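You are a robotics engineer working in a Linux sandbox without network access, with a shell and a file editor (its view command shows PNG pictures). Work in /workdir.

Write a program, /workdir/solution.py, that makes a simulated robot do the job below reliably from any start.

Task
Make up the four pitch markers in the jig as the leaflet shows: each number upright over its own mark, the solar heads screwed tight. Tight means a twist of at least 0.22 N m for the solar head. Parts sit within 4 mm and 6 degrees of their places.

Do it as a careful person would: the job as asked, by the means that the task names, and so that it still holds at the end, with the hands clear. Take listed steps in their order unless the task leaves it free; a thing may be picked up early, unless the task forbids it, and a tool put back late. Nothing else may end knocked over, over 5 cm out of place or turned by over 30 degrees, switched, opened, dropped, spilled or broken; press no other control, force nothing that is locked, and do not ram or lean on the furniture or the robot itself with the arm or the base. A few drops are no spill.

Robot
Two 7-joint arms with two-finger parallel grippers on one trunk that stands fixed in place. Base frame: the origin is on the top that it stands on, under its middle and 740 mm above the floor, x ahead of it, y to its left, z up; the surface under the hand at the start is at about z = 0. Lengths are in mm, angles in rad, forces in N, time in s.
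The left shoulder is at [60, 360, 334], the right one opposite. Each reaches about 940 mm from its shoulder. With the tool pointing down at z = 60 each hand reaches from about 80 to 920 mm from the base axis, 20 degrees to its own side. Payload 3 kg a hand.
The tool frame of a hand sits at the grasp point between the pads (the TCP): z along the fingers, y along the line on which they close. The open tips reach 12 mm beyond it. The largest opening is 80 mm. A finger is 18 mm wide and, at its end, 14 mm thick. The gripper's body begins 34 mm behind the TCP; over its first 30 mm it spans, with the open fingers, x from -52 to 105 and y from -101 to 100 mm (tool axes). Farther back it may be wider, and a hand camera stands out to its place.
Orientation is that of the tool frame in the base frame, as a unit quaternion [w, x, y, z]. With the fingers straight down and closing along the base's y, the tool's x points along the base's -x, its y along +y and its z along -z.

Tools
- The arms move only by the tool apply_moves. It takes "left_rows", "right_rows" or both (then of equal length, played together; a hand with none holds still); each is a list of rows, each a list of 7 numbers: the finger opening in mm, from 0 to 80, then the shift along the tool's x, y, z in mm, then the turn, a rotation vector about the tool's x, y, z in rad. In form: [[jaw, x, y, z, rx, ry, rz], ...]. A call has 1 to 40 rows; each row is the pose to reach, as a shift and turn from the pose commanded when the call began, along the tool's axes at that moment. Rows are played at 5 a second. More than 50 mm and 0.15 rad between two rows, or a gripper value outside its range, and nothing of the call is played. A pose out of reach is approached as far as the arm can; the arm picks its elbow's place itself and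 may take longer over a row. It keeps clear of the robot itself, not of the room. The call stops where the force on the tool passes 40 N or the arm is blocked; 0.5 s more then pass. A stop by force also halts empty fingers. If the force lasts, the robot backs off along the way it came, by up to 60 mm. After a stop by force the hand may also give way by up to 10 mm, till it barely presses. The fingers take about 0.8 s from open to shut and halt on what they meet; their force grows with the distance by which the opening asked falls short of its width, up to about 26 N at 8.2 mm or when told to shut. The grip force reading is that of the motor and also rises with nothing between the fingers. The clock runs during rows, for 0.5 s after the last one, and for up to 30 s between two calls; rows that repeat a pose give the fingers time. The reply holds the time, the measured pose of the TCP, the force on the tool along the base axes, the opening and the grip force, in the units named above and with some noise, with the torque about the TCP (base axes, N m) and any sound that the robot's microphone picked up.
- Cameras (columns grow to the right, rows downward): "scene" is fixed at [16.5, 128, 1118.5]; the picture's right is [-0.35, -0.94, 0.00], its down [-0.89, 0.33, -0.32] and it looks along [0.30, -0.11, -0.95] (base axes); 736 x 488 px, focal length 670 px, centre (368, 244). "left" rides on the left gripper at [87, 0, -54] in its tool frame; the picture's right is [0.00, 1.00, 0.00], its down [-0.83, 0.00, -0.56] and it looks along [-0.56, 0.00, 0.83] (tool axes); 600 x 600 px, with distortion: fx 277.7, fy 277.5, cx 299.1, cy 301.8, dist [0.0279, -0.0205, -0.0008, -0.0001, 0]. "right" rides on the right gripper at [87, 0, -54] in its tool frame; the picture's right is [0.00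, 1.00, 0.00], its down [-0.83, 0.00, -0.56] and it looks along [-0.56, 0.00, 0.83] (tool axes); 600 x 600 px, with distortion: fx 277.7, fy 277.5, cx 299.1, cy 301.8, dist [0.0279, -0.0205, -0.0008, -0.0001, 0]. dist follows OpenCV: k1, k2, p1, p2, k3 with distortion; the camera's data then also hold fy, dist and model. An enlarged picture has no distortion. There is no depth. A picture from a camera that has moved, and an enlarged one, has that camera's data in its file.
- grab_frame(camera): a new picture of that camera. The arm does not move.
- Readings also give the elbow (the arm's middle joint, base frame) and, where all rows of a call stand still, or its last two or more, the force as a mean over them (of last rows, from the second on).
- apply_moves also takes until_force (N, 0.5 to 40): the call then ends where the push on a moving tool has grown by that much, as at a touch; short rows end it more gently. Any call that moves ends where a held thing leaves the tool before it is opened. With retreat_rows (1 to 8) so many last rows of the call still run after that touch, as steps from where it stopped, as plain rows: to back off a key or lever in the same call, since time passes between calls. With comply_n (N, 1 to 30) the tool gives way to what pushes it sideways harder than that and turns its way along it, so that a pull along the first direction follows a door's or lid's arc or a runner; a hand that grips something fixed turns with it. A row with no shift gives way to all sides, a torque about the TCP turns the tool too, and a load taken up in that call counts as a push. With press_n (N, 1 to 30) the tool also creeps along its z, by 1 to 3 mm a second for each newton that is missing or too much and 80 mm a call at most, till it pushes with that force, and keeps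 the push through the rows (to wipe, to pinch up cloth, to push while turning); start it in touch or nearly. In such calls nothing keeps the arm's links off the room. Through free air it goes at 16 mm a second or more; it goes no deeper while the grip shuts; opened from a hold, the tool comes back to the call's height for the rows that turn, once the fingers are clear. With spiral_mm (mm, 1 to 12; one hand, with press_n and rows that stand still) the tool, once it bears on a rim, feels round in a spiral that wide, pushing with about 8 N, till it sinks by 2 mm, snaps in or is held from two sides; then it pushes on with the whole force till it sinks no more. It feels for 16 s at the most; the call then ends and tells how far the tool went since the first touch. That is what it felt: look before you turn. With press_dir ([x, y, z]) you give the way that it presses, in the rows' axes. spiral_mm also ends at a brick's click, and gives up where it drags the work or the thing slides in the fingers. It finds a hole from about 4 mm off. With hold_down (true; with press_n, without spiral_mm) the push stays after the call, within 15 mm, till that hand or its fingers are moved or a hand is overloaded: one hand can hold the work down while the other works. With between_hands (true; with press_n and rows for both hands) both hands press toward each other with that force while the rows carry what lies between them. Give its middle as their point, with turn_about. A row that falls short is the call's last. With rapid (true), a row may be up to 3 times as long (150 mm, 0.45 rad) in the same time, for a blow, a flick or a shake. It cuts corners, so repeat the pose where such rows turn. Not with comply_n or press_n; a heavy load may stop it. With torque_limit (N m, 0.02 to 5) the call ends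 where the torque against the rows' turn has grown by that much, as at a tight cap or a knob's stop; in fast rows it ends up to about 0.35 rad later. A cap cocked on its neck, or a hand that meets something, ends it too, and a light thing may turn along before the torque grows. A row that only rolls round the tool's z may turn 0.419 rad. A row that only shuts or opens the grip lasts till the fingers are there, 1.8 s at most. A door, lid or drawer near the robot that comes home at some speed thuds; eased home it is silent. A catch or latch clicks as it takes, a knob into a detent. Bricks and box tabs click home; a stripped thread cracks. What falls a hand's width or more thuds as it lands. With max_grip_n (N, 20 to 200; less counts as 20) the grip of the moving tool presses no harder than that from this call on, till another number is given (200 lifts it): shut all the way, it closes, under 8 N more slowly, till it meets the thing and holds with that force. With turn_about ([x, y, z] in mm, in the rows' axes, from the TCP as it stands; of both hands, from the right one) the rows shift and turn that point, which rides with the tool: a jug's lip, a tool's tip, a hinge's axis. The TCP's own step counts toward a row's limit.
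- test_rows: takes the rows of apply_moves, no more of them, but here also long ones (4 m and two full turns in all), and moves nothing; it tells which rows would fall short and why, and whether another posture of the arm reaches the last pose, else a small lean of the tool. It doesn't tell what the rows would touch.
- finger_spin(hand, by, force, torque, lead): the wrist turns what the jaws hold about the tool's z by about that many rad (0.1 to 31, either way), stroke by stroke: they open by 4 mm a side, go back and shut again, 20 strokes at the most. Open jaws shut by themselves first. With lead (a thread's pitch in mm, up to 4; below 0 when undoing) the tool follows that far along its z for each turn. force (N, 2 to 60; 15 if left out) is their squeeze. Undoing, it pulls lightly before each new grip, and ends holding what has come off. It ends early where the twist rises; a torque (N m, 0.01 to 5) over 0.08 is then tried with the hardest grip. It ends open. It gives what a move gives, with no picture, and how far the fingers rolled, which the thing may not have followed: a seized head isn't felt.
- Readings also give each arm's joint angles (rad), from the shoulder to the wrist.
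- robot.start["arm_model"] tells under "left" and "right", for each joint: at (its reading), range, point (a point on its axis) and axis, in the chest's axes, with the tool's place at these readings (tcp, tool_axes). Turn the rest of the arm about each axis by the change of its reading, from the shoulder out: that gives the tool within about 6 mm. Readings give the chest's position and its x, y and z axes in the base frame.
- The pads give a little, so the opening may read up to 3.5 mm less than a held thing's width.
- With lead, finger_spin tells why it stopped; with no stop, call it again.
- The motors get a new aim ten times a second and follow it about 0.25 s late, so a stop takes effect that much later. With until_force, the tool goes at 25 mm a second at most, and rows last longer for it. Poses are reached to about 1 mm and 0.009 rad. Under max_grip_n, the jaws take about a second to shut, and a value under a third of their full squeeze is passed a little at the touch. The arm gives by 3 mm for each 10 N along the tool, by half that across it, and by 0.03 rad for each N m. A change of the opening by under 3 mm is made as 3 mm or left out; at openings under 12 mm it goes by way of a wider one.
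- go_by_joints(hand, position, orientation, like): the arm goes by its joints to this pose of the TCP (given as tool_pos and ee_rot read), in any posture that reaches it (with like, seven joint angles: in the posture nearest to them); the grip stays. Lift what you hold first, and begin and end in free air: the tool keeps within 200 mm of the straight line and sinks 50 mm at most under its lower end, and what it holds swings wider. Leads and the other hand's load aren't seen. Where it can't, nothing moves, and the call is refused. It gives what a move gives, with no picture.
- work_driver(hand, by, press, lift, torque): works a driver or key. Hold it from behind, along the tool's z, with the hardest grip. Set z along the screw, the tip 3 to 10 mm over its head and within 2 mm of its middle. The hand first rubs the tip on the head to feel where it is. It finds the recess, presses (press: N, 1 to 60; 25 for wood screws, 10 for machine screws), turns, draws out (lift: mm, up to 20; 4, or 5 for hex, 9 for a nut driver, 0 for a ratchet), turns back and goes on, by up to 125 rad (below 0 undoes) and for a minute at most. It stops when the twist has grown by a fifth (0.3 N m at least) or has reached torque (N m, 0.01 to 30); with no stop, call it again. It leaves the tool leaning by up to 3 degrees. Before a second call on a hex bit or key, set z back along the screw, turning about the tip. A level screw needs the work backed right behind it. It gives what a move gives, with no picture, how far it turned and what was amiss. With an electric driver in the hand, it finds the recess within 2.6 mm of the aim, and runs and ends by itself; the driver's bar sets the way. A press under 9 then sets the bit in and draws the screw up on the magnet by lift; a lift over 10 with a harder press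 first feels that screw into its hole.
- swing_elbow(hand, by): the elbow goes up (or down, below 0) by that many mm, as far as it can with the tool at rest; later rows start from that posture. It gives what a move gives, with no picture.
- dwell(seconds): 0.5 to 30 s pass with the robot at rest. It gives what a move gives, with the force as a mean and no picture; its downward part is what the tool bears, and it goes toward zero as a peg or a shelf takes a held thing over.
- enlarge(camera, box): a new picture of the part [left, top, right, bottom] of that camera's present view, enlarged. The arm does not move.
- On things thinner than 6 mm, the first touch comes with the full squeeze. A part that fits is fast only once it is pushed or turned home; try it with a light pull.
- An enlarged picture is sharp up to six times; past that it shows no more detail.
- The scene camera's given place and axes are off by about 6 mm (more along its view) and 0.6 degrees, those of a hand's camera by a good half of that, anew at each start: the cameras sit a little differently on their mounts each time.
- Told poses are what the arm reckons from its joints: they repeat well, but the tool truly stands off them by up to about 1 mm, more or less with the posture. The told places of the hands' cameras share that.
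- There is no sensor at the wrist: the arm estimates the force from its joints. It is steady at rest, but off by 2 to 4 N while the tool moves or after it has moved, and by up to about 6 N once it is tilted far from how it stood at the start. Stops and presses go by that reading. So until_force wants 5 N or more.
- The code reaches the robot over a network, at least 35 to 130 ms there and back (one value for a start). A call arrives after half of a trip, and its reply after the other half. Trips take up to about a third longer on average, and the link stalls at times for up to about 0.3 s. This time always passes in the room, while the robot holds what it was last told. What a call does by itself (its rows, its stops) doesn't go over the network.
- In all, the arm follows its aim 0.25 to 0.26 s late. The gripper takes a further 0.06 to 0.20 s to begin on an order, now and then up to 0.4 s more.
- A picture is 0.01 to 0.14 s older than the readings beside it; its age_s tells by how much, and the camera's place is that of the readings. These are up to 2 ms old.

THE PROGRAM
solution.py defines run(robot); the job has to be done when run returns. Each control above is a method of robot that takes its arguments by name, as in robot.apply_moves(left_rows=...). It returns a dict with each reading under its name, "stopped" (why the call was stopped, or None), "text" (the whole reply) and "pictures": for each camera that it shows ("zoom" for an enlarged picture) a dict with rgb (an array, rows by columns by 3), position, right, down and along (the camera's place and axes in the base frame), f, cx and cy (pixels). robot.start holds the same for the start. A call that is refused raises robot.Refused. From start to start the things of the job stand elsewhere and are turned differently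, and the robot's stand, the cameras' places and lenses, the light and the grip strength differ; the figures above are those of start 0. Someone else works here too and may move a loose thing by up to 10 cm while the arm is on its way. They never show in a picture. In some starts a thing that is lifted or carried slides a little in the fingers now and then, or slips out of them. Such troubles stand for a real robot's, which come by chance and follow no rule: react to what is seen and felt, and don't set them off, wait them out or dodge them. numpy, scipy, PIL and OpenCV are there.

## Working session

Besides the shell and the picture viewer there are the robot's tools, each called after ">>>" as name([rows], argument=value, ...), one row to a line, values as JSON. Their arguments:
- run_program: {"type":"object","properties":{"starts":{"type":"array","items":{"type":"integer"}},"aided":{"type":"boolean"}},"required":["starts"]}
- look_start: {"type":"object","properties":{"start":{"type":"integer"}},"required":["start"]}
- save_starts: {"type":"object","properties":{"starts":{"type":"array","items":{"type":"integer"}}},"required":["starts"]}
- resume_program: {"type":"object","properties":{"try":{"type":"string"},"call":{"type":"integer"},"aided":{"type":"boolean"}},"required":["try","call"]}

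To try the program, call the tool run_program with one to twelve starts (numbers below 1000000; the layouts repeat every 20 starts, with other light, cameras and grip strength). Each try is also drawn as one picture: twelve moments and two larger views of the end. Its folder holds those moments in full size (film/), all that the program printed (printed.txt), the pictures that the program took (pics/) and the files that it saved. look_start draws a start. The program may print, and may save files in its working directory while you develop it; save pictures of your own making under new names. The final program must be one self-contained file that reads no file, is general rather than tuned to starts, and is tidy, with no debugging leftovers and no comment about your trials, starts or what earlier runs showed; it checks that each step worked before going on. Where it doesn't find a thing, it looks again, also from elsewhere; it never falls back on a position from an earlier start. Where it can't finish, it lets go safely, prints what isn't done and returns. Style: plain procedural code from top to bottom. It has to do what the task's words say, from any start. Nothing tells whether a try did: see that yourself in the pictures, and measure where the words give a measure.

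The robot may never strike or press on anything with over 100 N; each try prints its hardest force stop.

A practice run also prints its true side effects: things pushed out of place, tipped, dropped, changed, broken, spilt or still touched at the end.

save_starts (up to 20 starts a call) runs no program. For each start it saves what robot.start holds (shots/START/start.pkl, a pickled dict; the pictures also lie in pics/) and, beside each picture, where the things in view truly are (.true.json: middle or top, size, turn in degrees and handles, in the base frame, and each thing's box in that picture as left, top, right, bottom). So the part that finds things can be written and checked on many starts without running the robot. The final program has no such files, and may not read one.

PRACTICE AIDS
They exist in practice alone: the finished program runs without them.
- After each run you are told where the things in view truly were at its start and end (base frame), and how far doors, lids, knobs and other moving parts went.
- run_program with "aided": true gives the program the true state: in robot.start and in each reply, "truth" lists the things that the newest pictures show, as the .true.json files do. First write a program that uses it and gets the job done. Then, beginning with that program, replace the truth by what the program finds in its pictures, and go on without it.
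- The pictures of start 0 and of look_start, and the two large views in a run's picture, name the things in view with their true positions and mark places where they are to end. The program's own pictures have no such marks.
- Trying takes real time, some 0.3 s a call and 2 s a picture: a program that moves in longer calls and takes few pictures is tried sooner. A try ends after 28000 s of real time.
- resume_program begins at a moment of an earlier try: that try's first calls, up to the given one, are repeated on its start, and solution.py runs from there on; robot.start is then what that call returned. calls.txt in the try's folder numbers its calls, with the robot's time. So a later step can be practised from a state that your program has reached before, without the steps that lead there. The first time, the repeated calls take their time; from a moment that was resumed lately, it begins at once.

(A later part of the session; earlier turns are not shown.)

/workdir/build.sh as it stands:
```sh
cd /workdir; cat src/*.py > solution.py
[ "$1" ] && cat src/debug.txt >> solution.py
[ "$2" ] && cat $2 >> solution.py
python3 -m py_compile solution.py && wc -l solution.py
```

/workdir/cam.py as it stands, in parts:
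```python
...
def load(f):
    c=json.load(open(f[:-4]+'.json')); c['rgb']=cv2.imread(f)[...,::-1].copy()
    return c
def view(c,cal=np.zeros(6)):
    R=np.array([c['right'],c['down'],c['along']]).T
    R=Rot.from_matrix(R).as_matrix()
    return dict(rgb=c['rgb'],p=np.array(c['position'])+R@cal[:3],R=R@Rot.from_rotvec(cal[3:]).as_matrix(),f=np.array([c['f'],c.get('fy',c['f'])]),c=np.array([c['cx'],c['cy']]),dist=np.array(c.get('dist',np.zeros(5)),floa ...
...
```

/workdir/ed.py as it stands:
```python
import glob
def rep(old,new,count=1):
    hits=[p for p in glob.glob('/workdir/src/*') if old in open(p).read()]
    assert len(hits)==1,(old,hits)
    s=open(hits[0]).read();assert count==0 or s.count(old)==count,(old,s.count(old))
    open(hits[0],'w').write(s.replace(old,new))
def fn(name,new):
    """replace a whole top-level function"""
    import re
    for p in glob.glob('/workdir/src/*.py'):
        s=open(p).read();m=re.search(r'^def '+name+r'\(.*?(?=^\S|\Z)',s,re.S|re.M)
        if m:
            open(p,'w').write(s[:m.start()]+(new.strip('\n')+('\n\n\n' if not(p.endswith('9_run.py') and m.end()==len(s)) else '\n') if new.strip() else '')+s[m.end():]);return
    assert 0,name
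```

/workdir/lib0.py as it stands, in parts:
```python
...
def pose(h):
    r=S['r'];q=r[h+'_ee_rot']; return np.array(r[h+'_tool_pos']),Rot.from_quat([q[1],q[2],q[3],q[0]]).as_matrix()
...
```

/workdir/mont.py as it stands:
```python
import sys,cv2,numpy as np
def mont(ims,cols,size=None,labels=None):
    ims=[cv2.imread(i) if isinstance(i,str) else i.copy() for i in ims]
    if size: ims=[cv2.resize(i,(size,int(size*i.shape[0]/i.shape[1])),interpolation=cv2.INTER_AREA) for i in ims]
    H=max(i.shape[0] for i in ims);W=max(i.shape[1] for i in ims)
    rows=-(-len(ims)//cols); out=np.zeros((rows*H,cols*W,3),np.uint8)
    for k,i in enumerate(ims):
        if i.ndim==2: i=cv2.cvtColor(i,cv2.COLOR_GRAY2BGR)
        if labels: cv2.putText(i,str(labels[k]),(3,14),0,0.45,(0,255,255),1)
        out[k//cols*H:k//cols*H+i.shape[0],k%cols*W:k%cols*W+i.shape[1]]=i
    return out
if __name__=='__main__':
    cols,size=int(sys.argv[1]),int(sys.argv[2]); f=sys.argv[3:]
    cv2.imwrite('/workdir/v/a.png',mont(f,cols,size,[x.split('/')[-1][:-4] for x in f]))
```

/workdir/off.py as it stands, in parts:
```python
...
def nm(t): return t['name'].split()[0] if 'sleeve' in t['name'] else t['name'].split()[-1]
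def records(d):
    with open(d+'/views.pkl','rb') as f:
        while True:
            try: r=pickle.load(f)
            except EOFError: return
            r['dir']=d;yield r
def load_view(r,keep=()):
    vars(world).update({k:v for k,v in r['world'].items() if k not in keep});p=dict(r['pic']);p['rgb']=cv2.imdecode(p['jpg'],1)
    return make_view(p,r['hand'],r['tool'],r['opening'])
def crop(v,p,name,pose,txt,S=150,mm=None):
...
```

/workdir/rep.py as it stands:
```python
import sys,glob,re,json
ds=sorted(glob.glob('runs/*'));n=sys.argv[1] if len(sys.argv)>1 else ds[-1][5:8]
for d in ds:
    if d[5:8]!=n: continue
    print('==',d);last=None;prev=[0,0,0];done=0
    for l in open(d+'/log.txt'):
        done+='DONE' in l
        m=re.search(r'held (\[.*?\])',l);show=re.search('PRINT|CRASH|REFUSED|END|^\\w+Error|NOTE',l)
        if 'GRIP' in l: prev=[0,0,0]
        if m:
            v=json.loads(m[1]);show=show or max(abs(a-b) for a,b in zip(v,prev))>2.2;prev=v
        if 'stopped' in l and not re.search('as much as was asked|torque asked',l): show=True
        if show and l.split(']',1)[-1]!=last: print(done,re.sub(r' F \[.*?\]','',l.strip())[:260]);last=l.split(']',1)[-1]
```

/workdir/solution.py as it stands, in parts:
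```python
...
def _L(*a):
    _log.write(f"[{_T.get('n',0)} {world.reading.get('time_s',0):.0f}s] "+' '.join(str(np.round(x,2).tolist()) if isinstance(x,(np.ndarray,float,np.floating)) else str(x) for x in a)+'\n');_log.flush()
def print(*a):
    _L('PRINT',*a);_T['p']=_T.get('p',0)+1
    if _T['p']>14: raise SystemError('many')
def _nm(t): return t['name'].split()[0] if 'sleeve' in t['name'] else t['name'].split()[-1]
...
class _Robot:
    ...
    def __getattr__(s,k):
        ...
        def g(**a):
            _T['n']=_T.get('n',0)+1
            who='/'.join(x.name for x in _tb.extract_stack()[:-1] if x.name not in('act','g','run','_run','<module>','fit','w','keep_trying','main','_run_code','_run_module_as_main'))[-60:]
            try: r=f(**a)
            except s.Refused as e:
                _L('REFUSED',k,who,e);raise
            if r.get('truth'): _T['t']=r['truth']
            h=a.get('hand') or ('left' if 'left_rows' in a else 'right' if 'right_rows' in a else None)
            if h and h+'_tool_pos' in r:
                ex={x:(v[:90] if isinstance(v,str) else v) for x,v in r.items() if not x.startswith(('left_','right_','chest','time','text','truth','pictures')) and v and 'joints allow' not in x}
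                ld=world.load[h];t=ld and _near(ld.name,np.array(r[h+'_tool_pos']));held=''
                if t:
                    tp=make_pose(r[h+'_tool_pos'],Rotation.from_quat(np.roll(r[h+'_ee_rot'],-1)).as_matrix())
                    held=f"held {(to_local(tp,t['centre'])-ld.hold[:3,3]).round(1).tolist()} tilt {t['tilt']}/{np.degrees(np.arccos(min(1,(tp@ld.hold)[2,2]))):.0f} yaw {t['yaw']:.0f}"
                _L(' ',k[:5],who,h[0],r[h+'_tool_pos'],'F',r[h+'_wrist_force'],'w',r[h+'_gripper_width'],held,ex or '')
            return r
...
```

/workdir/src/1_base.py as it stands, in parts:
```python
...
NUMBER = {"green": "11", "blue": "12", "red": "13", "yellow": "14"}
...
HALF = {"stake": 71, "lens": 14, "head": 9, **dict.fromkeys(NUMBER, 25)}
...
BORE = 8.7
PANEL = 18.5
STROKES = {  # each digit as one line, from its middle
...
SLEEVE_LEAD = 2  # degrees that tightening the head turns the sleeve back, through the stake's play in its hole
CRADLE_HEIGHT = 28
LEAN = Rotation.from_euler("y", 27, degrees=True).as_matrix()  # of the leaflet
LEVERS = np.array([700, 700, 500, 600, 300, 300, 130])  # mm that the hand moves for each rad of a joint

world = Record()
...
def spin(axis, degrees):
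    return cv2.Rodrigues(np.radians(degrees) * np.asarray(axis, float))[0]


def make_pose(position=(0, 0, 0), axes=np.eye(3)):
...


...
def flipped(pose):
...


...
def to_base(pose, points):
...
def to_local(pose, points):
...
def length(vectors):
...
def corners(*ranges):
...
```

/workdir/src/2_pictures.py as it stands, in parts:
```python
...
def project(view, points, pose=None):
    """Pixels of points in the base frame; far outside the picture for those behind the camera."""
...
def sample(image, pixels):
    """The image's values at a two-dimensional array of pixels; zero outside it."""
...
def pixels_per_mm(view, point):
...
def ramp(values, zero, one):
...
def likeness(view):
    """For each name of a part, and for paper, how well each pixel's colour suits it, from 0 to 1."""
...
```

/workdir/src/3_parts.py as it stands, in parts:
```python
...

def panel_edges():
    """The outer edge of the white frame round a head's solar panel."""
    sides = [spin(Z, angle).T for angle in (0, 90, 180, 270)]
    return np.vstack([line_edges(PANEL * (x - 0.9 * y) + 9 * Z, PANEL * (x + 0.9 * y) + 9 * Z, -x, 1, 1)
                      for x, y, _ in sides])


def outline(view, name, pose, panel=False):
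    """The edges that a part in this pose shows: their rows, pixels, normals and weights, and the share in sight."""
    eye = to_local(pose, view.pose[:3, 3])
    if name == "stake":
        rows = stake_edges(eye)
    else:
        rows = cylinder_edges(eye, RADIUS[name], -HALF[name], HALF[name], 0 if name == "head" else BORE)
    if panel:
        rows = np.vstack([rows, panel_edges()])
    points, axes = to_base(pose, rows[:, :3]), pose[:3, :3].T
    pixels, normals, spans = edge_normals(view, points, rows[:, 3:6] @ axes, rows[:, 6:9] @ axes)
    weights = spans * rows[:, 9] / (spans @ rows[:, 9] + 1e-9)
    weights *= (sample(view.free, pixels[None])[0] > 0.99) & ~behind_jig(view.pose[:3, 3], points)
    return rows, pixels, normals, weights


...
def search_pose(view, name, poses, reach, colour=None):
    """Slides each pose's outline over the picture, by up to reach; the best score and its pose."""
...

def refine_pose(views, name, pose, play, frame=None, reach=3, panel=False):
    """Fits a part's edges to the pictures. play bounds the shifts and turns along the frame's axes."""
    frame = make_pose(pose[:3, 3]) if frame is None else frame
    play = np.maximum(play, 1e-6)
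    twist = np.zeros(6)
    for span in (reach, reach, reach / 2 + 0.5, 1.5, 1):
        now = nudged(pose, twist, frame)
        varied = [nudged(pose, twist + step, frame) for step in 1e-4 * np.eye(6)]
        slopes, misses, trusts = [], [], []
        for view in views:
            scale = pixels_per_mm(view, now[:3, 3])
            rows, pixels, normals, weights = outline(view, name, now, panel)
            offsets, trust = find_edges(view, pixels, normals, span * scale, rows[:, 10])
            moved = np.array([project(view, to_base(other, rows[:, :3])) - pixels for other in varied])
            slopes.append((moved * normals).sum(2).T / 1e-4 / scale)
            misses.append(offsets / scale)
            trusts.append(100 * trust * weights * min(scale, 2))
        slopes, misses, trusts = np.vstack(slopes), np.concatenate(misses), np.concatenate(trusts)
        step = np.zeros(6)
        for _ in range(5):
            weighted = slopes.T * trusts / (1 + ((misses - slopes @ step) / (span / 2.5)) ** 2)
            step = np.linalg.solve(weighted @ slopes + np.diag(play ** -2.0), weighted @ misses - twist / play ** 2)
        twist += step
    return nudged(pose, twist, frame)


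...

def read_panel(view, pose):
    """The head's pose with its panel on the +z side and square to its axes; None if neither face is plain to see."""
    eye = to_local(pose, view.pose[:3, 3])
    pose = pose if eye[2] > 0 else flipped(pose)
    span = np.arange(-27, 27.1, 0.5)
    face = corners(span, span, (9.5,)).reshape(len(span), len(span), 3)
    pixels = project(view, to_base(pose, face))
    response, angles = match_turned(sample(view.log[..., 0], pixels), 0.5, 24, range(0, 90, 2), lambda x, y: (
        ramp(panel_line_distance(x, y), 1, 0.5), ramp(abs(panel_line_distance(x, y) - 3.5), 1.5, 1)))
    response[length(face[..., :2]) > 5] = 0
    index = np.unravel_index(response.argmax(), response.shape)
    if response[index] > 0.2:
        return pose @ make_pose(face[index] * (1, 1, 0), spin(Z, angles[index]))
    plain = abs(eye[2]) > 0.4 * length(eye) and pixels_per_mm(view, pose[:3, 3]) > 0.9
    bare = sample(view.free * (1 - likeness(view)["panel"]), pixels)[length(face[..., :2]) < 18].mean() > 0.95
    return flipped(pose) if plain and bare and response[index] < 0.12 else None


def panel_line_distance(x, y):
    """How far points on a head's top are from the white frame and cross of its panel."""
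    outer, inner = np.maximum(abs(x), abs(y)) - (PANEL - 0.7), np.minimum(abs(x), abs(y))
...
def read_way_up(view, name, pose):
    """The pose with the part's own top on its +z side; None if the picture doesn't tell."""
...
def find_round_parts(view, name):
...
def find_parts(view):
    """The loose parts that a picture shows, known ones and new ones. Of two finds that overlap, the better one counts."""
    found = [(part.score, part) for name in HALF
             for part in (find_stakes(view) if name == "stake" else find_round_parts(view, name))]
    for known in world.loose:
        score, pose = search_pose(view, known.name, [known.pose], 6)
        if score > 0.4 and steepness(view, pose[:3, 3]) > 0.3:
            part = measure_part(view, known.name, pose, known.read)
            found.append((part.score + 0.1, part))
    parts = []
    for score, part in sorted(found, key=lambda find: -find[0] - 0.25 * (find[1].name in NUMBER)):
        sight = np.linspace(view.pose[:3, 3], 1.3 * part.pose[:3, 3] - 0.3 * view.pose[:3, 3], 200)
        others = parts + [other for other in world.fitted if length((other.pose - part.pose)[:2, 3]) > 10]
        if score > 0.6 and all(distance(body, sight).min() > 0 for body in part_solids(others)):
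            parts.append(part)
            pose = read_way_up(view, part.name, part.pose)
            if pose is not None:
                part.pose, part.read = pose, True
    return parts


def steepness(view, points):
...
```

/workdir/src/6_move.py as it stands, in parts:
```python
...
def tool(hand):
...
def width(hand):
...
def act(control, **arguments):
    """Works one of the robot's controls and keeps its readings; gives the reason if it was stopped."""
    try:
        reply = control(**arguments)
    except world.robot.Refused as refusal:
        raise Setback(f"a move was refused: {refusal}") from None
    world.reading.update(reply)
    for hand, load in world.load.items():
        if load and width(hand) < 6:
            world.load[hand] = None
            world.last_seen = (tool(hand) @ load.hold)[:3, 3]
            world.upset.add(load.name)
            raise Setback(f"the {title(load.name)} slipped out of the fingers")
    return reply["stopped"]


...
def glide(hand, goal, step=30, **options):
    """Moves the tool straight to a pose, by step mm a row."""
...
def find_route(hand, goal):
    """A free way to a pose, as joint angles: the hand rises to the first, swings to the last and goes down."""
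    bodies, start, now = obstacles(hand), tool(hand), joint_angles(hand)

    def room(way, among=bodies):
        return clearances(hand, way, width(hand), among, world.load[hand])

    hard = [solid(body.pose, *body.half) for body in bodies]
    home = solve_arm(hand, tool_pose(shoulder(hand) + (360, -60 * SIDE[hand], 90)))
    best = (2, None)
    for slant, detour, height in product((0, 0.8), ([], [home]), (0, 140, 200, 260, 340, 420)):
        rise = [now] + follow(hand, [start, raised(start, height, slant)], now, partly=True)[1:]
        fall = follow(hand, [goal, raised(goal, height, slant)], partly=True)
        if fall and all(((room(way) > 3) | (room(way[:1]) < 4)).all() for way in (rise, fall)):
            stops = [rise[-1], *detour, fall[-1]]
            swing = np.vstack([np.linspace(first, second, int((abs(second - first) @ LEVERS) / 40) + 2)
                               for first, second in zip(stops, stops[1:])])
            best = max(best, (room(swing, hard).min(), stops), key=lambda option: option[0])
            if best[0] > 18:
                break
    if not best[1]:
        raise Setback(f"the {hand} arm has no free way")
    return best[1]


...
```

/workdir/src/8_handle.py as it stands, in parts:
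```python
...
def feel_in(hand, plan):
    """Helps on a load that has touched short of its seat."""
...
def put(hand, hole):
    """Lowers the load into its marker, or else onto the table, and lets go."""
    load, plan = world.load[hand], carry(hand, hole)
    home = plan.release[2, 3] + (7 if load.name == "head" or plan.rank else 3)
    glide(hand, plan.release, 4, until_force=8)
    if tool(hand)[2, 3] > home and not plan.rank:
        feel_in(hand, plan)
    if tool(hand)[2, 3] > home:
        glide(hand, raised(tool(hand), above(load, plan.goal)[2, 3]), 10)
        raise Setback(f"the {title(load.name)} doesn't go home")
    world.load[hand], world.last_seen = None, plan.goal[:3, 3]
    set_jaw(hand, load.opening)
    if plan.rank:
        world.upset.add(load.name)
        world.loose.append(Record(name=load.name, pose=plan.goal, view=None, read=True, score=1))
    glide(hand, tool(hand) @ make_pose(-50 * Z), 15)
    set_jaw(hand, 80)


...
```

```bash
cd /workdir; python3 rep.py; for s in 21 24; do grep -h "DONE" runs/025_start$s/log.txt | cut -c1-150 | sed -n '5,8p;13,16p'; done
```

```text
== runs/025_start21
16 [442 1146s] END 160.57
== runs/025_start22
16 [434 1133s] END 142.07
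== runs/025_start23
6 [194 377s]   go_by put/carry/travel/go_to l [373.5, 135.8, 260.0] w 42.4 held [0.5, 0.1, 4.9] tilt 1/0 yaw 150
7 [218 416s]   apply put/carry/travel/go_to/glide l [152.2, 549.1, 209.0] w 0.0 held [71.3, -91.1, 149.5] tilt 90/0 yaw 75 {'stopped': 'stopped in row 5 (left hand): the held thing left the tool; the commanded pose is now the ', 'heard': 'thud', 'stopped in row 
7 [218 417s] PRINT the sleeve 14 slipped out of the fingers
9 [281 539s]   apply put/glide l [374.8, 225.1, 131.0] w 38.8 held [-0.3, 0.1, 2.2] tilt 0/0 yaw -147 {'stopped': 'stopped in row 14 (left hand): the force on the tool changed by as much as was asked; the ', 'stopped in row 14 (left hand)': 'the force on the too
16 [442 1156s] END 154.87
== runs/025_start24
6 [180 348s]   apply pick/arrive/glide r [264.9, 34.0, 95.5] w 42.6 held [0.2, -0.1, 2.8] tilt 1/1 yaw 147
16 [420 1081s] END 156.14
== runs/025_start25
0 [69 132s] PRINT the left arm has no free way
7 [222 458s] PRINT the left hand fell short: out of reach
7 [222 458s] CRASH Traceback (most recent call last):
7 raise Setback(f"the {hand} hand fell short: {stopped or 'out of reach'}")
7 SystemError: many
7 [222 458s] END 185.57
== runs/025_start26
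6 [209 425s]   apply pick/arrive/glide l [310.3, -431.8, 95.8] w 0.0 held [32.0, 26.5, 42.7] tilt 0/0 yaw 49 {'stopped': 'stopped in row 5 (left hand): the held thing left the tool; the commanded pose is now the ', 'stopped in row 5 (left hand)': 'the held thing
6 [209 426s] PRINT the sleeve 13 slipped out of the fingers
7 [252 511s]   apply pick/arrive/glide r [498.6, 48.4, 95.6] w 17.8 held [1.5, -0.7, 50.2] tilt 0/0 yaw -86 {'stopped': 'stopped in row 5 (right hand): the held thing left the tool; the commanded pose is now the', 'stopped in row 5 (right hand)': 'the held thing
7 [253 512s]   apply put/carry/travel/go_to/glide r [497.8, 47.8, 259.8] w 0.0 held [1.5, -1.5, 214.4] tilt 0/0 yaw -86
7 [253 515s] PRINT the sleeve 14 slipped out of the fingers
16 [477 1236s] END 170.49
[177 352s] DONE green 135 ([-1.9, 1.3, 0.1], -86.0, 0) [4.0]
[205 406s] DONE blue 45 ([-0.9, -0.7, 0.1], -87.0, 0) [4.0, 3.0]
[226 447s] DONE red -45 ([-0.9, 1.3, -0.0], -87.0, 0) [4.0, 3.0, 3.0]
[249 489s] DONE yellow -135 ([-1.0, 1.3, -0.1], 149.0, 0) [4.0, 3.0, 3.0, -1.0]
[360 762s] DONE head 135 ([-0.9, 0.2, 0.1], 68.0, 0) [-1.0, 3.0, 3.0, -1.0]
[386 890s] DONE head 45 ([-0.9, 0.2, 0.1], 77.0, 0) [-1.0, -3.0, 3.0, -1.0]
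[412 1009s] DONE head -45 ([-1.0, 0.2, -0.0], -126.0, 0) [-1.0, -3.0, 2.0, -1.0]
[441 1143s] DONE head -135 ([-1.0, 0.2, -0.1], -44.0, 0) [-1.0, -3.0, 2.0, -5.0]
[149 286s] DONE green 135 ([0.3, 0.5, -0.2], 34.0, 0) [4.0]
[171 331s] DONE blue 45 ([0.1, -0.5, -0.1], 152.0, 0) [4.0, 2.0]
[192 366s] DONE red -45 ([-1.2, 0.5, 0.1], 153.0, 0) [4.0, 2.0, 3.0]
[214 402s] DONE yellow -135 ([-1.5, -0.5, 0.2], 31.0, 0) [4.0, 2.0, 3.0, 1.0]
[334 702s] DONE head 135 ([-0.7, -0.4, -0.2], 151.0, 0) [5.0, 2.0, 3.0, 1.0]
[361 829s] DONE head 45 ([-1.0, -0.4, -0.1], -120.0, 0) [5.0, -3.0, 3.0, 1.0]
[388 947s] DONE head -45 ([-1.2, -0.4, 0.1], 65.0, 0) [5.0, -3.0, -2.0, 1.0]
[419 1079s] DONE head -135 ([-1.5, -0.4, 0.2], 123.0, 0) [5.0, -3.0, -2.0, -1.0]
```

```bash
cd /workdir; grep -n "STEP yellow" runs/025_start25/log.txt | head -1; awk '/STEP yellow/{f=1} f' runs/025_start25/log.txt | cut -c1-230 | head -40; grep -B8 -A8 "no free way" runs/025_start25/log.txt | cut -c1-200
```

```text
228:[219 451s] STEP yellow -135
[219 451s] STEP yellow -135
[219 451s] GRIP yellow [124.9, -186.85, 25.0] [-0.0, -0.0, 1.0] ('left', -105, -0.0, 57.6, 2.1) 1.58
[220 451s]   apply pick/approach/travel/go_to/glide l [373.2, -63.0, 419.8] F [0.6, -0.9, 0.0] w 79.7  
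[221 455s]   go_by pick/approach/travel/go_to l [124.8, -187.5, 419.9] F [0.5, 0.3, 0.7] w 79.7  
[222 457s]   apply pick/approach/travel/go_to/arrive/glide l [125.4, -186.8, 354.7] F [0.1, -1.0, 0.1] w 79.7  {'left hand out of reach, approached as far as the arm can': 'row 3 (row 3: the arm would meet the other arm; short by 
[222 458s] PRINT the left hand fell short: out of reach
[222 458s] CRASH Traceback (most recent call last):
  File "solution.py", line 1350, in keep_trying
    if step(*arguments):
       ~~~~^^^^^^^^^^^^
  File "solution.py", line 1470, in fit
    r=_fit(*a);p=seat_pose('left',*a[:2])[:3,3];t=_near(a[0],p)
  File "solution.py", line 1376, in fit
    put(pick(name, hole, to_base(world.jig, hole * Y)), hole)
        ~~~~^^^^^^^^^^^^^^^^^^^^^^^^^^^^^^^^^^^^^^^^^^
  File "solution.py", line 1190, in pick
    part, grip = approach(name, hole, spot)
                 ~~~~~~~~^^^^^^^^^^^^^^^^^^
  File "solution.py", line 1173, in approach
    travel(grip.hand, over)
    ~~~~~~^^^^^^^^^^^^^^^^^
  File "solution.py", line 903, in travel
    go_to(hand, goal)
    ~~~~~^^^^^^^^^^^^
  File "solution.py", line 892, in go_to
    arrive(hand, goal)
    ~~~~~~^^^^^^^^^^^^
  File "solution.py", line 831, in arrive
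    raise Setback(f"the {hand} hand fell short: {stopped or 'out of reach'}")
<run_path>.Setback: the left hand fell short: out of reach

During handling of the above exception, another exception occurred:

Traceback (most recent call last):
  File "solution.py", line 1475, in run
    try: _run(_Robot(robot))
         ~~~~^^^^^^^^^^^^^^^
  File "solution.py", line 1402, in run
    while steps and keep_trying(fit, *steps[0]):
                    ~~~~~~~~~~~^^^^^^^^^^^^^^^^
[62 116s]   apply move_aside/pick/arrive/glide l [304.3, -155.5, 73.6] F [-0.2, -1.0, 1.3] w 38.7 held [0.0, 0.9, 0.3] tilt 0/0 yaw -99 
[63 118s]   go_by move_aside/put/carry/travel/go_to l [239.5, 0.7, 87.7] F [0.1, -2.6, 1.2] w 38.7 held [0.5, -0.5, 0.4] tilt 0/0 yaw 51 
[66 124s]   apply move_aside/put/glide l [239.7, 0.6, 23.5] F [-0.3, -2.2, 0.2] w 38.7 held [-0.2, 0.0, 0.2] tilt 0/0 yaw 51 
[67 128s]   apply move_aside/put/set_jaw l [239.7, 0.5, 23.6] F [-0.1, -1.3, 0.0] w 53.8  
[68 129s]   apply move_aside/put/glide l [239.9, 0.5, 73.7] F [0.6, -0.7, 0.9] w 53.8  
[69 131s]   apply move_aside/put/set_jaw l [239.9, 0.5, 73.7] F [0.5, -0.8, 0.9] w 79.8  
[69 132s] GRIP head [-23.86, 77.97, 9.0] [-0.0, 0.0, 1.0] ('left', -217, 0.71, 61, 16.8) 4.12
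[69 132s] GRIP head [-23.86, 77.97, 9.0] [-0.0, 0.0, 1.0] ('left', -217, 0.71, 61, 16.8) 4.16
[69 132s] PRINT the left arm has no free way
[69 132s] GRIP head [-23.86, 77.97, 9.0] [-0.0, 0.0, 1.0] ('left', -217, 0.71, 61, 21.8) 4.76
[69 132s] PRINT the left arm has no free way
[69 132s] GRIP head [-23.86, 77.97, 9.0] [-0.0, 0.0, 1.0] ('left', -217, 0.71, 61, 26.8) 5.0
[69 132s] PRINT the left arm has no free way
[69 132s] GRIP head [-23.86, 77.97, 9.0] [-0.0, 0.0, 1.0] ('left', -217, 0.71, 61, 31.8) 4.91
[69 132s] PRINT the left arm has no free way
[69 132s] GRIP head [-23.86, 77.97, 9.0] [-0.0, 0.0, 1.0] ('left', -217, 0.71, 61, 36.8) 4.92
[69 132s] PRINT the left arm has no free way
[69 132s] GRIP head [-23.86, 77.97, 9.0] [-0.0, 0.0, 1.0] ('left', -217, 0.71, 61, 41.8) 4.83
[69 132s] PRINT the left arm has no free way
[69 132s] GRIP head [-23.86, 77.97, 9.0] [-0.0, 0.0, 1.0] ('left', -217, 0.71, 61, 46.8) 4.87
[69 132s] PRINT the left arm has no free way
[69 132s] GRIP head [-23.86, 77.97, 9.0] [-0.0, 0.0, 1.0] ('left', -217, 0.71, 61, 51.8) 5.15
[69 132s] PRINT the left arm has no free way
[69 132s] GRIP head [-23.86, 77.97, 9.0] [-0.0, 0.0, 1.0] ('left', -217, 0.71, 61, 56.8) 4.95
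[69 132s] PRINT the left arm has no free way
[69 132s] GRIP head [-23.86, 77.97, 9.0] [-0.0, 0.0, 1.0] ('left', -217, 0.71, 61, 61.8) 4.95
[69 132s] PRINT the left arm has no free way
[69 132s] GRIP head [-23.86, 77.97, 9.0] [-0.0, 0.0, 1.0] ('left', -217, 0.71, 61, 66.8) 4.92
[69 132s] PRINT the left arm has no free way
[69 132s] GRIP head [-23.86, 77.97, 9.0] [-0.0, 0.0, 1.0] ('left', -217, 0.71, 61, 71.8) 4.87
[69 132s] PRINT the left arm has no free way
[69 132s] GRIP head [-23.86, 77.97, 9.0] [-0.0, 0.0, 1.0] ('left', -217, 0.71, 61, 76.8) 4.82
[69 132s] PRINT the left arm has no free way
[69 132s] GRIP head [-23.86, 77.97, 9.0] [-0.0, 0.0, 1.0] ('left', -217, 0.71, 61, 81.8) 4.86
[69 132s] PRINT the left arm has no free way
[69 132s] STEP stake 135
[69 132s] GRIP stake [458.08, 278.82, 28.0] [1.0, 0.09, -0.0] ('left', 5, 0.71, 30, 12.5) 3.97
[70 132s]   apply pick/approach/travel/go_to/glide l [240.0, 0.6, 140.1] F [-0.1, 0.1, 1.8] w 79.8  
[71 164s]   go_by pick/approach/travel/go_to l [397.8, 111.7, 128.6] F [0.6, -0.6, -0.2] w 79.8  
[72 165s]   go_by pick/approach/travel/go_to l [481.3, 281.2, 139.5] F [-0.3, -1.1, -0.2] w 79.8  
[73 167s]   apply pick/approach/travel/go_to/arrive/glide l [481.3, 281.2, 100.3] F [0.1, -0.9, 0.8] w 79.8  
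[75 169s]   SEE stake:0.89/1.0 stake:0.89/0.7 stake:0.78/0.8 stake:0.72/0.5 head:0.60@182,143FALSE
[75 169s] GRIP stake [457.36, 277.23, 28.0] [1.0, 0.1, -0.0] ('left', 6, 0.71, 30, 10.8) 3.79
```

```bash
cd /workdir; awk '/STEP yellow/{f=1} /STEP lens/{f=0} f' runs/025_start23/log.txt | sed 's/ F \[[^]]*\]//' | cut -c1-170 | head -70
```

```text
[206 395s] STEP yellow -135
[206 395s] GRIP yellow [153.21, 548.03, 25.0] [-0.0, -0.0, 1.0] ('left', -105, -0.5, 57.6, 5.6) 1.72
[207 395s]   apply pick/approach/travel/go_to/glide l [373.4, 135.8, 200.6] w 80.0  
[208 399s]   go_by pick/approach/travel/go_to l [387.8, 349.5, 196.0] w 80.0  
[209 400s]   go_by pick/approach/travel/go_to l [289.6, 500.1, 195.8] w 80.0  
[210 402s]   go_by pick/approach/travel/go_to l [152.7, 548.2, 199.7] w 80.0  
[211 404s]   apply pick/approach/travel/go_to/arrive/glide l [154.3, 549.4, 117.2] w 80.0  
[213 407s]   SEE yellow:0.99/0.6
[213 407s] GRIP yellow [152.83, 548.57, 25.0] [-0.0, -0.0, 1.0] ('left', -105, -0.5, 57.6, 3.7) 1.67
[214 407s]   apply pick/arrive/glide l [152.7, 549.1, 78.6] w 58.0  
[215 410s]   apply pick/arrive/glide l [153.2, 549.2, 46.7] w 58.0  
[216 413s]   apply pick/set_jaw l [153.1, 549.2, 46.7] w 43.2  
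[217 414s]   apply pick/arrive/glide l [152.8, 549.6, 97.1] w 43.2 held [-0.9, 0.7, -0.2] tilt 0/0 yaw 121 
[218 416s]   apply put/carry/travel/go_to/glide l [152.2, 549.1, 209.0] w 0.0 held [71.3, -91.1, 149.5] tilt 90/0 yaw 75 {'stopped': 'stopped in row 5 (left hand): the he
[218 417s] PRINT the sleeve 14 slipped out of the fingers
[218 417s] STEP yellow -135
[219 417s]   go_by check_seat/seek/look_down_on/look_from/travel/go_to l [173.4, 548.5, 289.4] w 0.0  
[220 421s]   apply check_seat/seek/look_down_on/look_from/set_jaw l [173.3, 548.5, 289.2] w 79.6  
[222 424s]   SEE yellow(L):0.91/0.3
[222 424s] STEP yellow -135
[222 424s] GRIP yellow [59.84, 548.97, 21.8] [-0.96, 0.27, 0.0] ('left', -195, 0.71, 57.6, 9.4) 0.41
[223 424s]   go_by pick/approach/travel/go_to l [122.5, 556.6, 181.6] w 79.6  
[224 429s]   go_by pick/approach/travel/go_to l [38.8, 554.5, 93.1] w 79.6  
[226 432s]   SEE yellow(L):1.00/0.5
[226 432s] GRIP yellow [60.42, 548.98, 21.8] [-0.97, 0.26, 0.0] ('left', -195, 0.71, 57.6, 7.4) 0.38
[227 432s]   apply pick/arrive/glide l [38.8, 555.2, 55.3] w 57.6  
[228 434s]   apply pick/arrive/glide l [39.2, 554.4, 23.4] w 57.6  
[229 437s]   apply pick/set_jaw l [39.1, 554.4, 23.3] w 43.2  
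[230 438s]   apply pick/arrive/glide l [39.3, 554.6, 73.4] w 43.2 held [0.2, -0.1, 0.3] tilt 91/90 yaw 75 
[231 440s]   go_by put/carry/travel/go_to l [189.7, 593.6, 97.1] w 43.2 held [0.5, 0.5, 0.2] tilt 80/80 yaw -20 
[232 445s]   go_by put/carry/travel/go_to l [356.6, 502.2, 125.8] w 43.2 held [0.2, 0.7, 0.3] tilt 55/55 yaw -139 
[233 447s]   go_by put/carry/travel/go_to l [442.2, 295.1, 160.0] w 43.2 held [0.0, 0.1, 0.3] tilt 27/26 yaw 117 
[234 449s]   go_by put/carry/travel/go_to l [374.4, 43.5, 202.9] w 43.2 held [0.0, -0.3, -0.2] tilt 0/0 yaw 32 
[237 452s]   apply put/glide l [375.1, 43.2, 102.1] w 43.2 held [0.2, 0.8, -0.1] tilt 0/0 yaw 31 
[238 458s]   apply put/set_jaw l [375.1, 43.2, 102.0] w 57.2  
[239 459s]   apply put/glide l [395.1, 14.2, 137.1] w 57.2  
[240 460s]   apply put/set_jaw l [395.1, 14.2, 137.0] w 80.0  
[242 463s] DONE yellow -135 ([0.8, -1.3, 0.4], 31.0, 0) [2.0, 1.0, 5.0, 1.0]
```

```bash
cd /workdir; grep -h SEE runs/024_*/log.txt runs/025_*/log.txt | grep -o '[a-zL()]*:[0-9.]*@[-0-9,]*FALSE' | sort -t: -k2 -r | tr '\n' ' '; echo; python3 - <<'E'
import re,glob,numpy as np
d={}
for f in glob.glob('runs/02[45]_*/log.txt'):
    for n,s,e in re.findall(r'(\w+)(?:\(L\))?:([\d.]+)/([\d.]+)',''.join(l for l in open(f) if 'SEE' in l)):
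        d.setdefault(n if n in('stake','lens','head') else 'sleeve',[]).append((float(s),float(e)))
for n,v in d.items():
    v=np.array(v);print(n,len(v),np.percentile(v[:,0],[1,5,10,25,50]),np.percentile(v[:,1],[50,90,99,100]))
E
grep -h "would meet" runs/025_start25/log.txt | cut -c150-600; awk '/STEP red/{f=1} /STEP lens/{f=0} f' runs/025_start26/log.txt | grep -E "SEE|GRIP|PRINT|DONE" | cut -c1-170
```

```text
head:0.99@608,-432FALSE head:0.97@608,-431FALSE head:0.97@607,-432FALSE head:0.97@606,-432FALSE head:0.96@609,-432FALSE head:0.87@262,-103FALSE head:0.84@262,-103FALSE head:0.83@262,53FALSE head:0.79@606,-429FALSE head:0.78@230,24FALSE head(L):0.76@292,74FALSE head:0.73@228,23FALSE stake:0.67@413,223FALSE head:0.65@609,-432FALSE head:0.61@-24,78FALSE head:0.60@182,143FALSE head:0.58@186,140FALSE head:0.56@188,141FALSE 
sleeve 385 [0.5384 0.63   0.724  0.81   0.88  ] [1.    2.2   4.544 7.   ]
lens 381 [0.55 0.62 0.7  0.8  0.87] [1.1  2.3  3.32 3.8 ]
stake 262 [0.53   0.5805 0.66   0.73   0.84  ] [1.    2.29  5.878 7.1  ]
head 402 [0.52   0.63   0.68   0.8925 0.95  ] [1.    2.4   5.494 8.8  ]
s far as the arm can': 'row 3 (row 3: the arm would meet the other arm; short by 17.0 mm and 0.0 rad)'}
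[199 405s] GRIP red [309.9, -432.48, 25.0] [0.0, 0.0, 1.0] ('left', -105, -0.26, 57.6, 3.0) 2.34
[205 417s]   SEE red:0.94/0.6
[205 417s] GRIP red [310.38, -432.08, 25.0] [0.0, -0.0, 1.0] ('left', -105, -0.26, 57.6, 1.1) 2.2
[209 426s] PRINT the sleeve 13 slipped out of the fingers
[216 439s]   SEE red:0.93/1.9 head:0.93/1.5 head:0.93/1.2 lens:0.88/1.6 lens:0.81/1.5
[216 439s] GRIP red [339.7, -421.32, 25.0] [0.0, 0.0, 1.0] ('left', -75, -0.26, 57.6, 3.0) 1.53
[223 454s]   SEE red:0.86/0.9 head:0.64/0.7
[223 454s] GRIP red [340.43, -420.75, 25.0] [0.0, -0.0, 1.0] ('left', -75, -0.26, 57.6, 1.0) 1.58
[242 487s] DONE red -45 ([0.3, -0.6, 0.0], -86.0, 0) [3.0, 3.0, 4.0]
[242 487s] GRIP yellow [499.83, 48.08, 25.0] [0.0, -0.0, 1.0] ('right', -210, -0.0, 57.6, 2.1) 1.97
[248 502s]   SEE yellow:0.93/0.5
[248 502s] GRIP yellow [499.61, 48.37, 25.0] [0.0, -0.0, 1.0] ('right', -210, -0.0, 57.6, 0.2) 2.04
[253 515s] PRINT the sleeve 14 slipped out of the fingers
[259 525s]   SEE yellow:0.99/1.0 head:0.98/0.9 lens:0.96/2.1 head:0.96/0.7 lens:0.82/1.3 lens:0.80/1.3 lens:0.75/1.5 head:0.68/1.9
[259 525s] GRIP yellow [499.42, 47.17, 25.0] [0.0, 0.0, 1.0] ('right', -210, -0.0, 57.6, 2.1) 2.18
[266 541s]   SEE yellow:0.96/1.4
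[266 541s] GRIP yellow [498.62, 48.29, 25.0] [0.0, 0.0, 1.0] ('right', -210, -0.0, 57.6, 0.2) 2.17
[281 571s] DONE yellow -135 ([0.3, 1.4, -0.0], 152.0, 0) [3.0, 3.0, 4.0, 2.0]
```

```bash
cd /workdir; export OMP_NUM_THREADS=1; cat > fal.py <<'E'
from off import *
ims=[]
for d in sorted(glob.glob('runs/'+sys.argv[1]+'_*')):
    fs=[(int(l[1:].split()[0]),m) for l in open(d+'/log.txt') if 'SEE' in l for m in re.findall(r'(\w+)(\(L\))?:([\d.]+)@(-?\d+),(-?\d+)FALSE',l)]
    if not fs: continue
    R=list(records(d));allt=[t for r in R[:20] for t in r['truth'] or []]
    for n,(name,L,s,x,y) in fs:
        p=np.array([float(x),float(y),HALF[name] if name!='stake' else 20])
        if any(nm(t)==name and length(t['centre']-p)<12 for t in allt): continue
        best=None
        for r in [r for r in R if r['n']==n or (r['n']<=n<60)]:
            v=load_view(r);sc=search_pose(v,name,[make_pose(p)],2)[0] if r['n']!=n or n<60 else 0
            if best is None or abs(sc-float(s))<best[0]: best=(abs(sc-float(s)),v,r['n'])
        ims.append(crop(best[1],p,name,make_pose(p) if name!='stake' else None,f"{d[5:]} {best[2]}\n{name}{L} {s}",200,100))
print(len(ims));ims+=[ims[0]*0]*(-len(ims)%5)
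cv2.imwrite('m.png',np.vstack([np.hstack(ims[i:i+5]) for i in range(0,len(ims),5)]))
E
python3 fal.py '02[45]'
```

```text
Traceback (most recent call last):
  File "/workdir/fal.py", line 12, in <module>
    v=load_view(r);sc=search_pose(v,name,[make_pose(p)],2)[0] if r['n']!=n or n<60 else 0
                      ~~~~~~~~~~~^^^^^^^^^^^^^^^^^^^^^^^^^
  File "<string>", line 315, in search_pose
  File "<string>", line 188, in likeness
KeyError: 'left'
```

View /workdir/m.png

```text
The path /workdir/m.png does not exist. Please provide a valid path.
```

```bash
cd /workdir; export OMP_NUM_THREADS=1; python3 - <<'E'
s=open('fal.py').read()
s=s.replace("v=load_view(r);sc","vars(world).update(R[-1]['world']);v=load_view(r,('cast','mount','jig','leaflet'));sc")
open('fal.py','w').write(s)
E
python3 fal.py '02[45]'
```

```text
11
```

View /workdir/m.png

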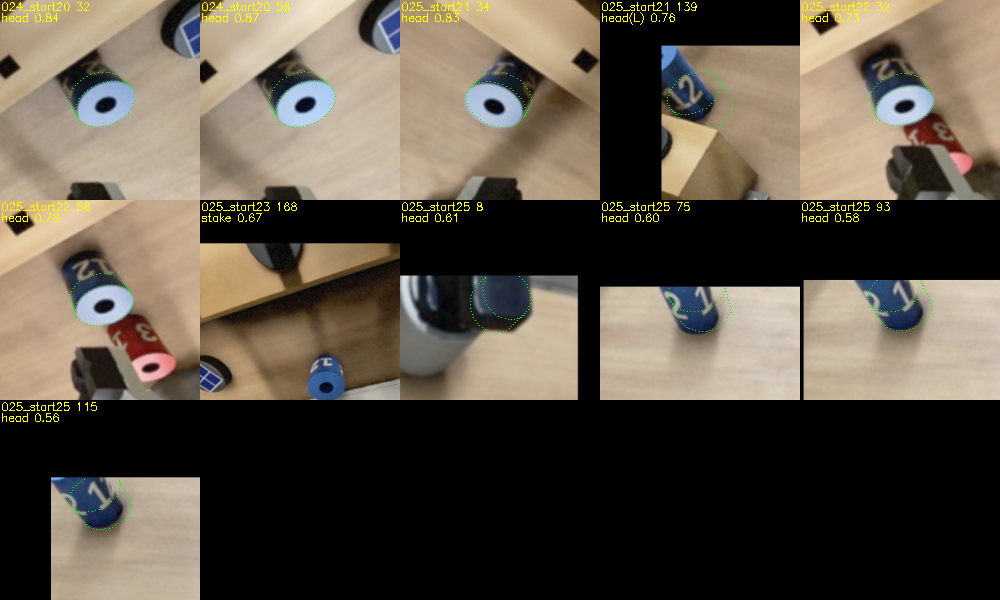

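```bash
cd /workdir; export OMP_NUM_THREADS=1; cat > t19.py <<'E'
from off import *
for d in sorted(glob.glob('runs/02[45]_*')):
    R=list(records(d));vars(world).update(R[-1]['world']);seen={};out=[]
    for r in R:
        if 'survey' not in r['who']: break
        v=load_view(r,('cast','mount','jig','leaflet'))
        for p in find_round_parts(v,'head'):
            if p.score<.55: continue
            t=min((t for q in R[:12] for t in q['truth'] if nm(t)=='head'),key=lambda t:length(t['centre']-p.pose[:3,3]))
            q=read_panel(v,p.pose);ok=q is not None and q[2,2]>0
            if length(t['centre']-p.pose[:3,3])<12:
                s=seen.setdefault(tuple(np.round(t['centre'][:2])),[0,0]);s[0]+=ok;s[1]+=1
                if not ok: out.append(f"{p.score:.2f}/{pixels_per_mm(v,p.pose[:3,3]):.1f}/{outline(v,'head',p.pose)[3].sum():.1f}"+('U' if q is not None else ''))
            elif q is not None: out.append(f'FALSE READ {ok}')
    print(d,[tuple(map(int,s)) for s in seen.values()],*out)
E
time python3 t19.py
```

```text
runs/024_start20 [(7, 7), (9, 9), (11, 11), (12, 12)] FALSE READ True FALSE READ True
runs/024_start27 [(14, 14), (7, 7), (8, 8), (7, 7)] FALSE READ True FALSE READ True FALSE READ True
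runs/025_start21 [(15, 15), (4, 4), (9, 9), (8, 8)] FALSE READ True FALSE READ True
runs/025_start22 [(15, 15), (4, 4), (2, 2), (6, 6)] FALSE READ True FALSE READ True
runs/025_start23 [(15, 15), (2, 2), (2, 2), (2, 2)] FALSE READ True
runs/025_start24 [(10, 10), (6, 6), (6, 7), (11, 11)] FALSE READ True 0.85/0.6/1.0 FALSE READ True
runs/025_start25 [(12, 12), (6, 6), (2, 2), (5, 5)] FALSE READ True FALSE READ True FALSE READ False FALSE READ True FALSE READ False
runs/025_start26 [(3, 3), (7, 7), (12, 12), (10, 10)] FALSE READ True FALSE READ False FALSE READ False FALSE READ True FALSE READ False
real	0m44.241s
user	0m44.224s
sys	0m0.136s
```

```bash
cd /workdir; export OMP_NUM_THREADS=1; cat > t19.py <<'E'
from off import *
def panel_match(view,pose):
    span = np.arange(-24, 24.1, 0.5)
    face = corners(span, span, (9.5,)).reshape(len(span), len(span), 3)
    picture = sample(view.log[..., 0], project(view, to_base(pose, face)))
    picture -= cv2.GaussianBlur(picture,(0,0),8)
    best=(0,)
    for angle in range(0,90,3):
        x,y,_=np.moveaxis(face[8:-8,8:-8]@spin(Z,angle),-1,0)
        lines=cv2.GaussianBlur(ramp(panel_line_distance(x,y),1.2,0.6),(0,0),2.5)
        m=cv2.matchTemplate(picture,lines,cv2.TM_CCOEFF_NORMED)
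        best=max(best,(m.max(),angle))
    return best[0]
for d in sorted(glob.glob('runs/02[45]_*')):
    R=list(records(d));vars(world).update(R[-1]['world']);pos=[];neg=[]
    for r in R:
        if 'survey' not in r['who'] and 'approach' not in r['who']: continue
        v=load_view(r,('cast','mount','jig','leaflet'))
        for p in find_round_parts(v,'head'):
            if p.score<.5: continue
            t=min((t for q in R[:12]+[r] for t in q['truth'] if nm(t)=='head'),key=lambda t:length(t['centre']-p.pose[:3,3]))
            (pos if length(t['centre']-p.pose[:3,3])<12 else neg).append(round(float(panel_match(v,p.pose)),2))
    print(d,sorted(pos)[:8],np.median(pos),sorted(neg)[-5:])
E
time python3 t19.py
```

```text
runs/024_start20 [0.55, 0.57, 0.57, 0.6, 0.63, 0.65, 0.77, 0.78] 0.85 [0.25, 0.26, 0.26, 0.3, 0.32]
runs/024_start27 [0.28, 0.32, 0.33, 0.37, 0.46, 0.47, 0.47, 0.54] 0.83 [0.27, 0.27, 0.31, 0.32, 0.33]
runs/025_start21 [0.23, 0.27, 0.37, 0.5, 0.51, 0.51, 0.57, 0.57] 0.78 [0.26, 0.27, 0.27, 0.27, 0.36]
runs/025_start22 [0.37, 0.39, 0.48, 0.51, 0.52, 0.61, 0.64, 0.66] 0.84 [0.28, 0.3, 0.3, 0.33, 0.33]
runs/025_start23 [0.31, 0.4, 0.61, 0.65, 0.71, 0.71, 0.75, 0.78] 0.83 [0.27, 0.27, 0.28, 0.29, 0.3]
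runs/025_start24 [0.23, 0.24, 0.33, 0.39, 0.43, 0.43, 0.44, 0.44] 0.84 [0.23, 0.24, 0.25, 0.33, 0.37]
runs/025_start25 [0.48, 0.5, 0.61, 0.63, 0.72, 0.79, 0.79, 0.8] 0.85 [0.3, 0.3, 0.3, 0.33, 0.34]
runs/025_start26 [0.2, 0.27, 0.3, 0.32, 0.33, 0.4, 0.4, 0.41] 0.85 [0.28, 0.28, 0.3, 0.31, 0.32]
real	0m46.372s
user	0m46.386s
sys	0m0.232s
```

```bash
cd /workdir; export OMP_NUM_THREADS=1; python3 - <<'E'
from ed import *
fn('read_panel','''
def read_panel(view, pose):
    """The head's pose with its solar panel on the +z side; None if neither face is plain to see."""
    eye = to_local(pose, view.pose[:3, 3])
    pose = pose if eye[2] > 0 else flipped(pose)
    span = np.arange(-24, 24.1, 0.5)
    face = corners(span, span, (9.5,)).reshape(len(span), len(span), 3)
    pixels = project(view, to_base(pose, face))
    picture = sample(view.log[..., 0], pixels)
    picture -= cv2.GaussianBlur(picture, (0, 0), 8)
    for angle in range(0, 90, 3):
        offsets = abs(face[8:-8, 8:-8] @ spin(Z, angle))[..., :2]
        outer = offsets.max(2) - PANEL
        frame_and_cross = ramp(np.where(outer > 0, outer, np.minimum(-outer, offsets.min(2))), 1.2, 0.6)
        if cv2.matchTemplate(picture, cv2.GaussianBlur(frame_and_cross, (0, 0), 2.5), cv2.TM_CCOEFF_NORMED).max() > 0.45:
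            return pose
    plain = abs(eye[2]) > 0.4 * length(eye) and pixels_per_mm(view, pose[:3, 3]) > 0.9
    bare = sample(view.free * (1 - likeness(view)["panel"]), pixels)[length(face[..., :2]) < 18].mean() > 0.95
    return flipped(pose) if plain and bare and "head" in world.upset else None
''')
fn('panel_line_distance','');fn('panel_edges','')
rep("PANEL = 18.5","PANEL = 17.8")
rep("def outline(view, name, pose, panel=False):","def outline(view, name, pose):")
rep('''    if panel:
        rows = np.vstack([rows, panel_edges()])
''','')
rep("reach=3, panel=False","reach=3");rep("outline(view, name, now, panel)","outline(view, name, now)")
rep('''            parts.append(part)
            pose = read_way_up(view, part.name, part.pose)
            if pose is not None:
                part.pose, part.read = pose, True
''','''            pose = read_way_up(view, part.name, part.pose)
            if pose is not None:
                part.pose, part.read = pose, True
            if part.read or part.name in NUMBER or part.name in world.upset:
                parts.append(part)
''')
rep("if load and width(hand) < 6:","if load and (width(hand) < 6 or \"left the tool\" in str(reply[\"stopped\"])):")
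rep('''            best = max(best, (room(swing, hard).min(), stops), key=lambda option: option[0])
''','''            at_ends = np.minimum(room(rise[:1], hard), room(fall[:1], hard))
            allowance = [body.padded * max(25 - end, 0) for body, end in zip(bodies, at_ends)]
            least = np.minimum(room(swing), room(swing, hard) + allowance).min()
            best = max(best, (least, stops), key=lambda option: option[0])
''')
rep('''    home = plan.release[2, 3] + (7 if load.name == "head" or plan.rank else 3)
    glide(hand, plan.release, 4, until_force=8)
    if tool(hand)[2, 3] > home and not plan.rank:
        feel_in(hand, plan)
    if tool(hand)[2, 3] > home:
''','''    glide(hand, plan.release, 4, until_force=8)
    if (tool(hand) - plan.release)[2, 3] > (7 if load.name == "head" else SLIDE) and not plan.rank:
        feel_in(hand, plan)
    if (tool(hand) - plan.release)[2, 3] > SLIDE:
''')
rep("CRADLE_HEIGHT = 28\n","CRADLE_HEIGHT = 28\nSLIDE = 16  # how far a part may slide down in the fingers and still be held\n")
rep('''        world.upset.add(load.name)
        world.loose.append(Record(name=load.name, pose=plan.goal''','''        world.upset.update([load.name] if plan.rank > 1 else [])
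        world.loose.append(Record(name=load.name, pose=plan.goal''')
rep("def print(*a):\n    _L('PRINT',*a);_T['p']=_T.get('p',0)+1\n    if _T['p']>14","def print(*a):\n    _L('PRINT',*a);_T['p']=_T.get('p',0)+1\n    if _T['p']>20")
rep("            if r.get('truth'): _T['t']=r['truth']\n","""            if r.get('truth'):
                _T['t']=r['truth'];K=_T.setdefault('K',[])
                for t in r['truth']:
                    if t['centre'][2]<40 and not any(world.load.values()) and not any(n==t['name'] and length(np.subtract(c,t['centre']))<5 for n,c in K):
                        if sum(n==t['name'] for n,c in K)>=(1 if 'sleeve' in t['name'] else 4): _L('NOTE moved',t['name'],t['centre'],t['tilt'])
                        K.append((t['name'],t['centre']))
""")
E
./build.sh debug
```

```text
1473 solution.py
```

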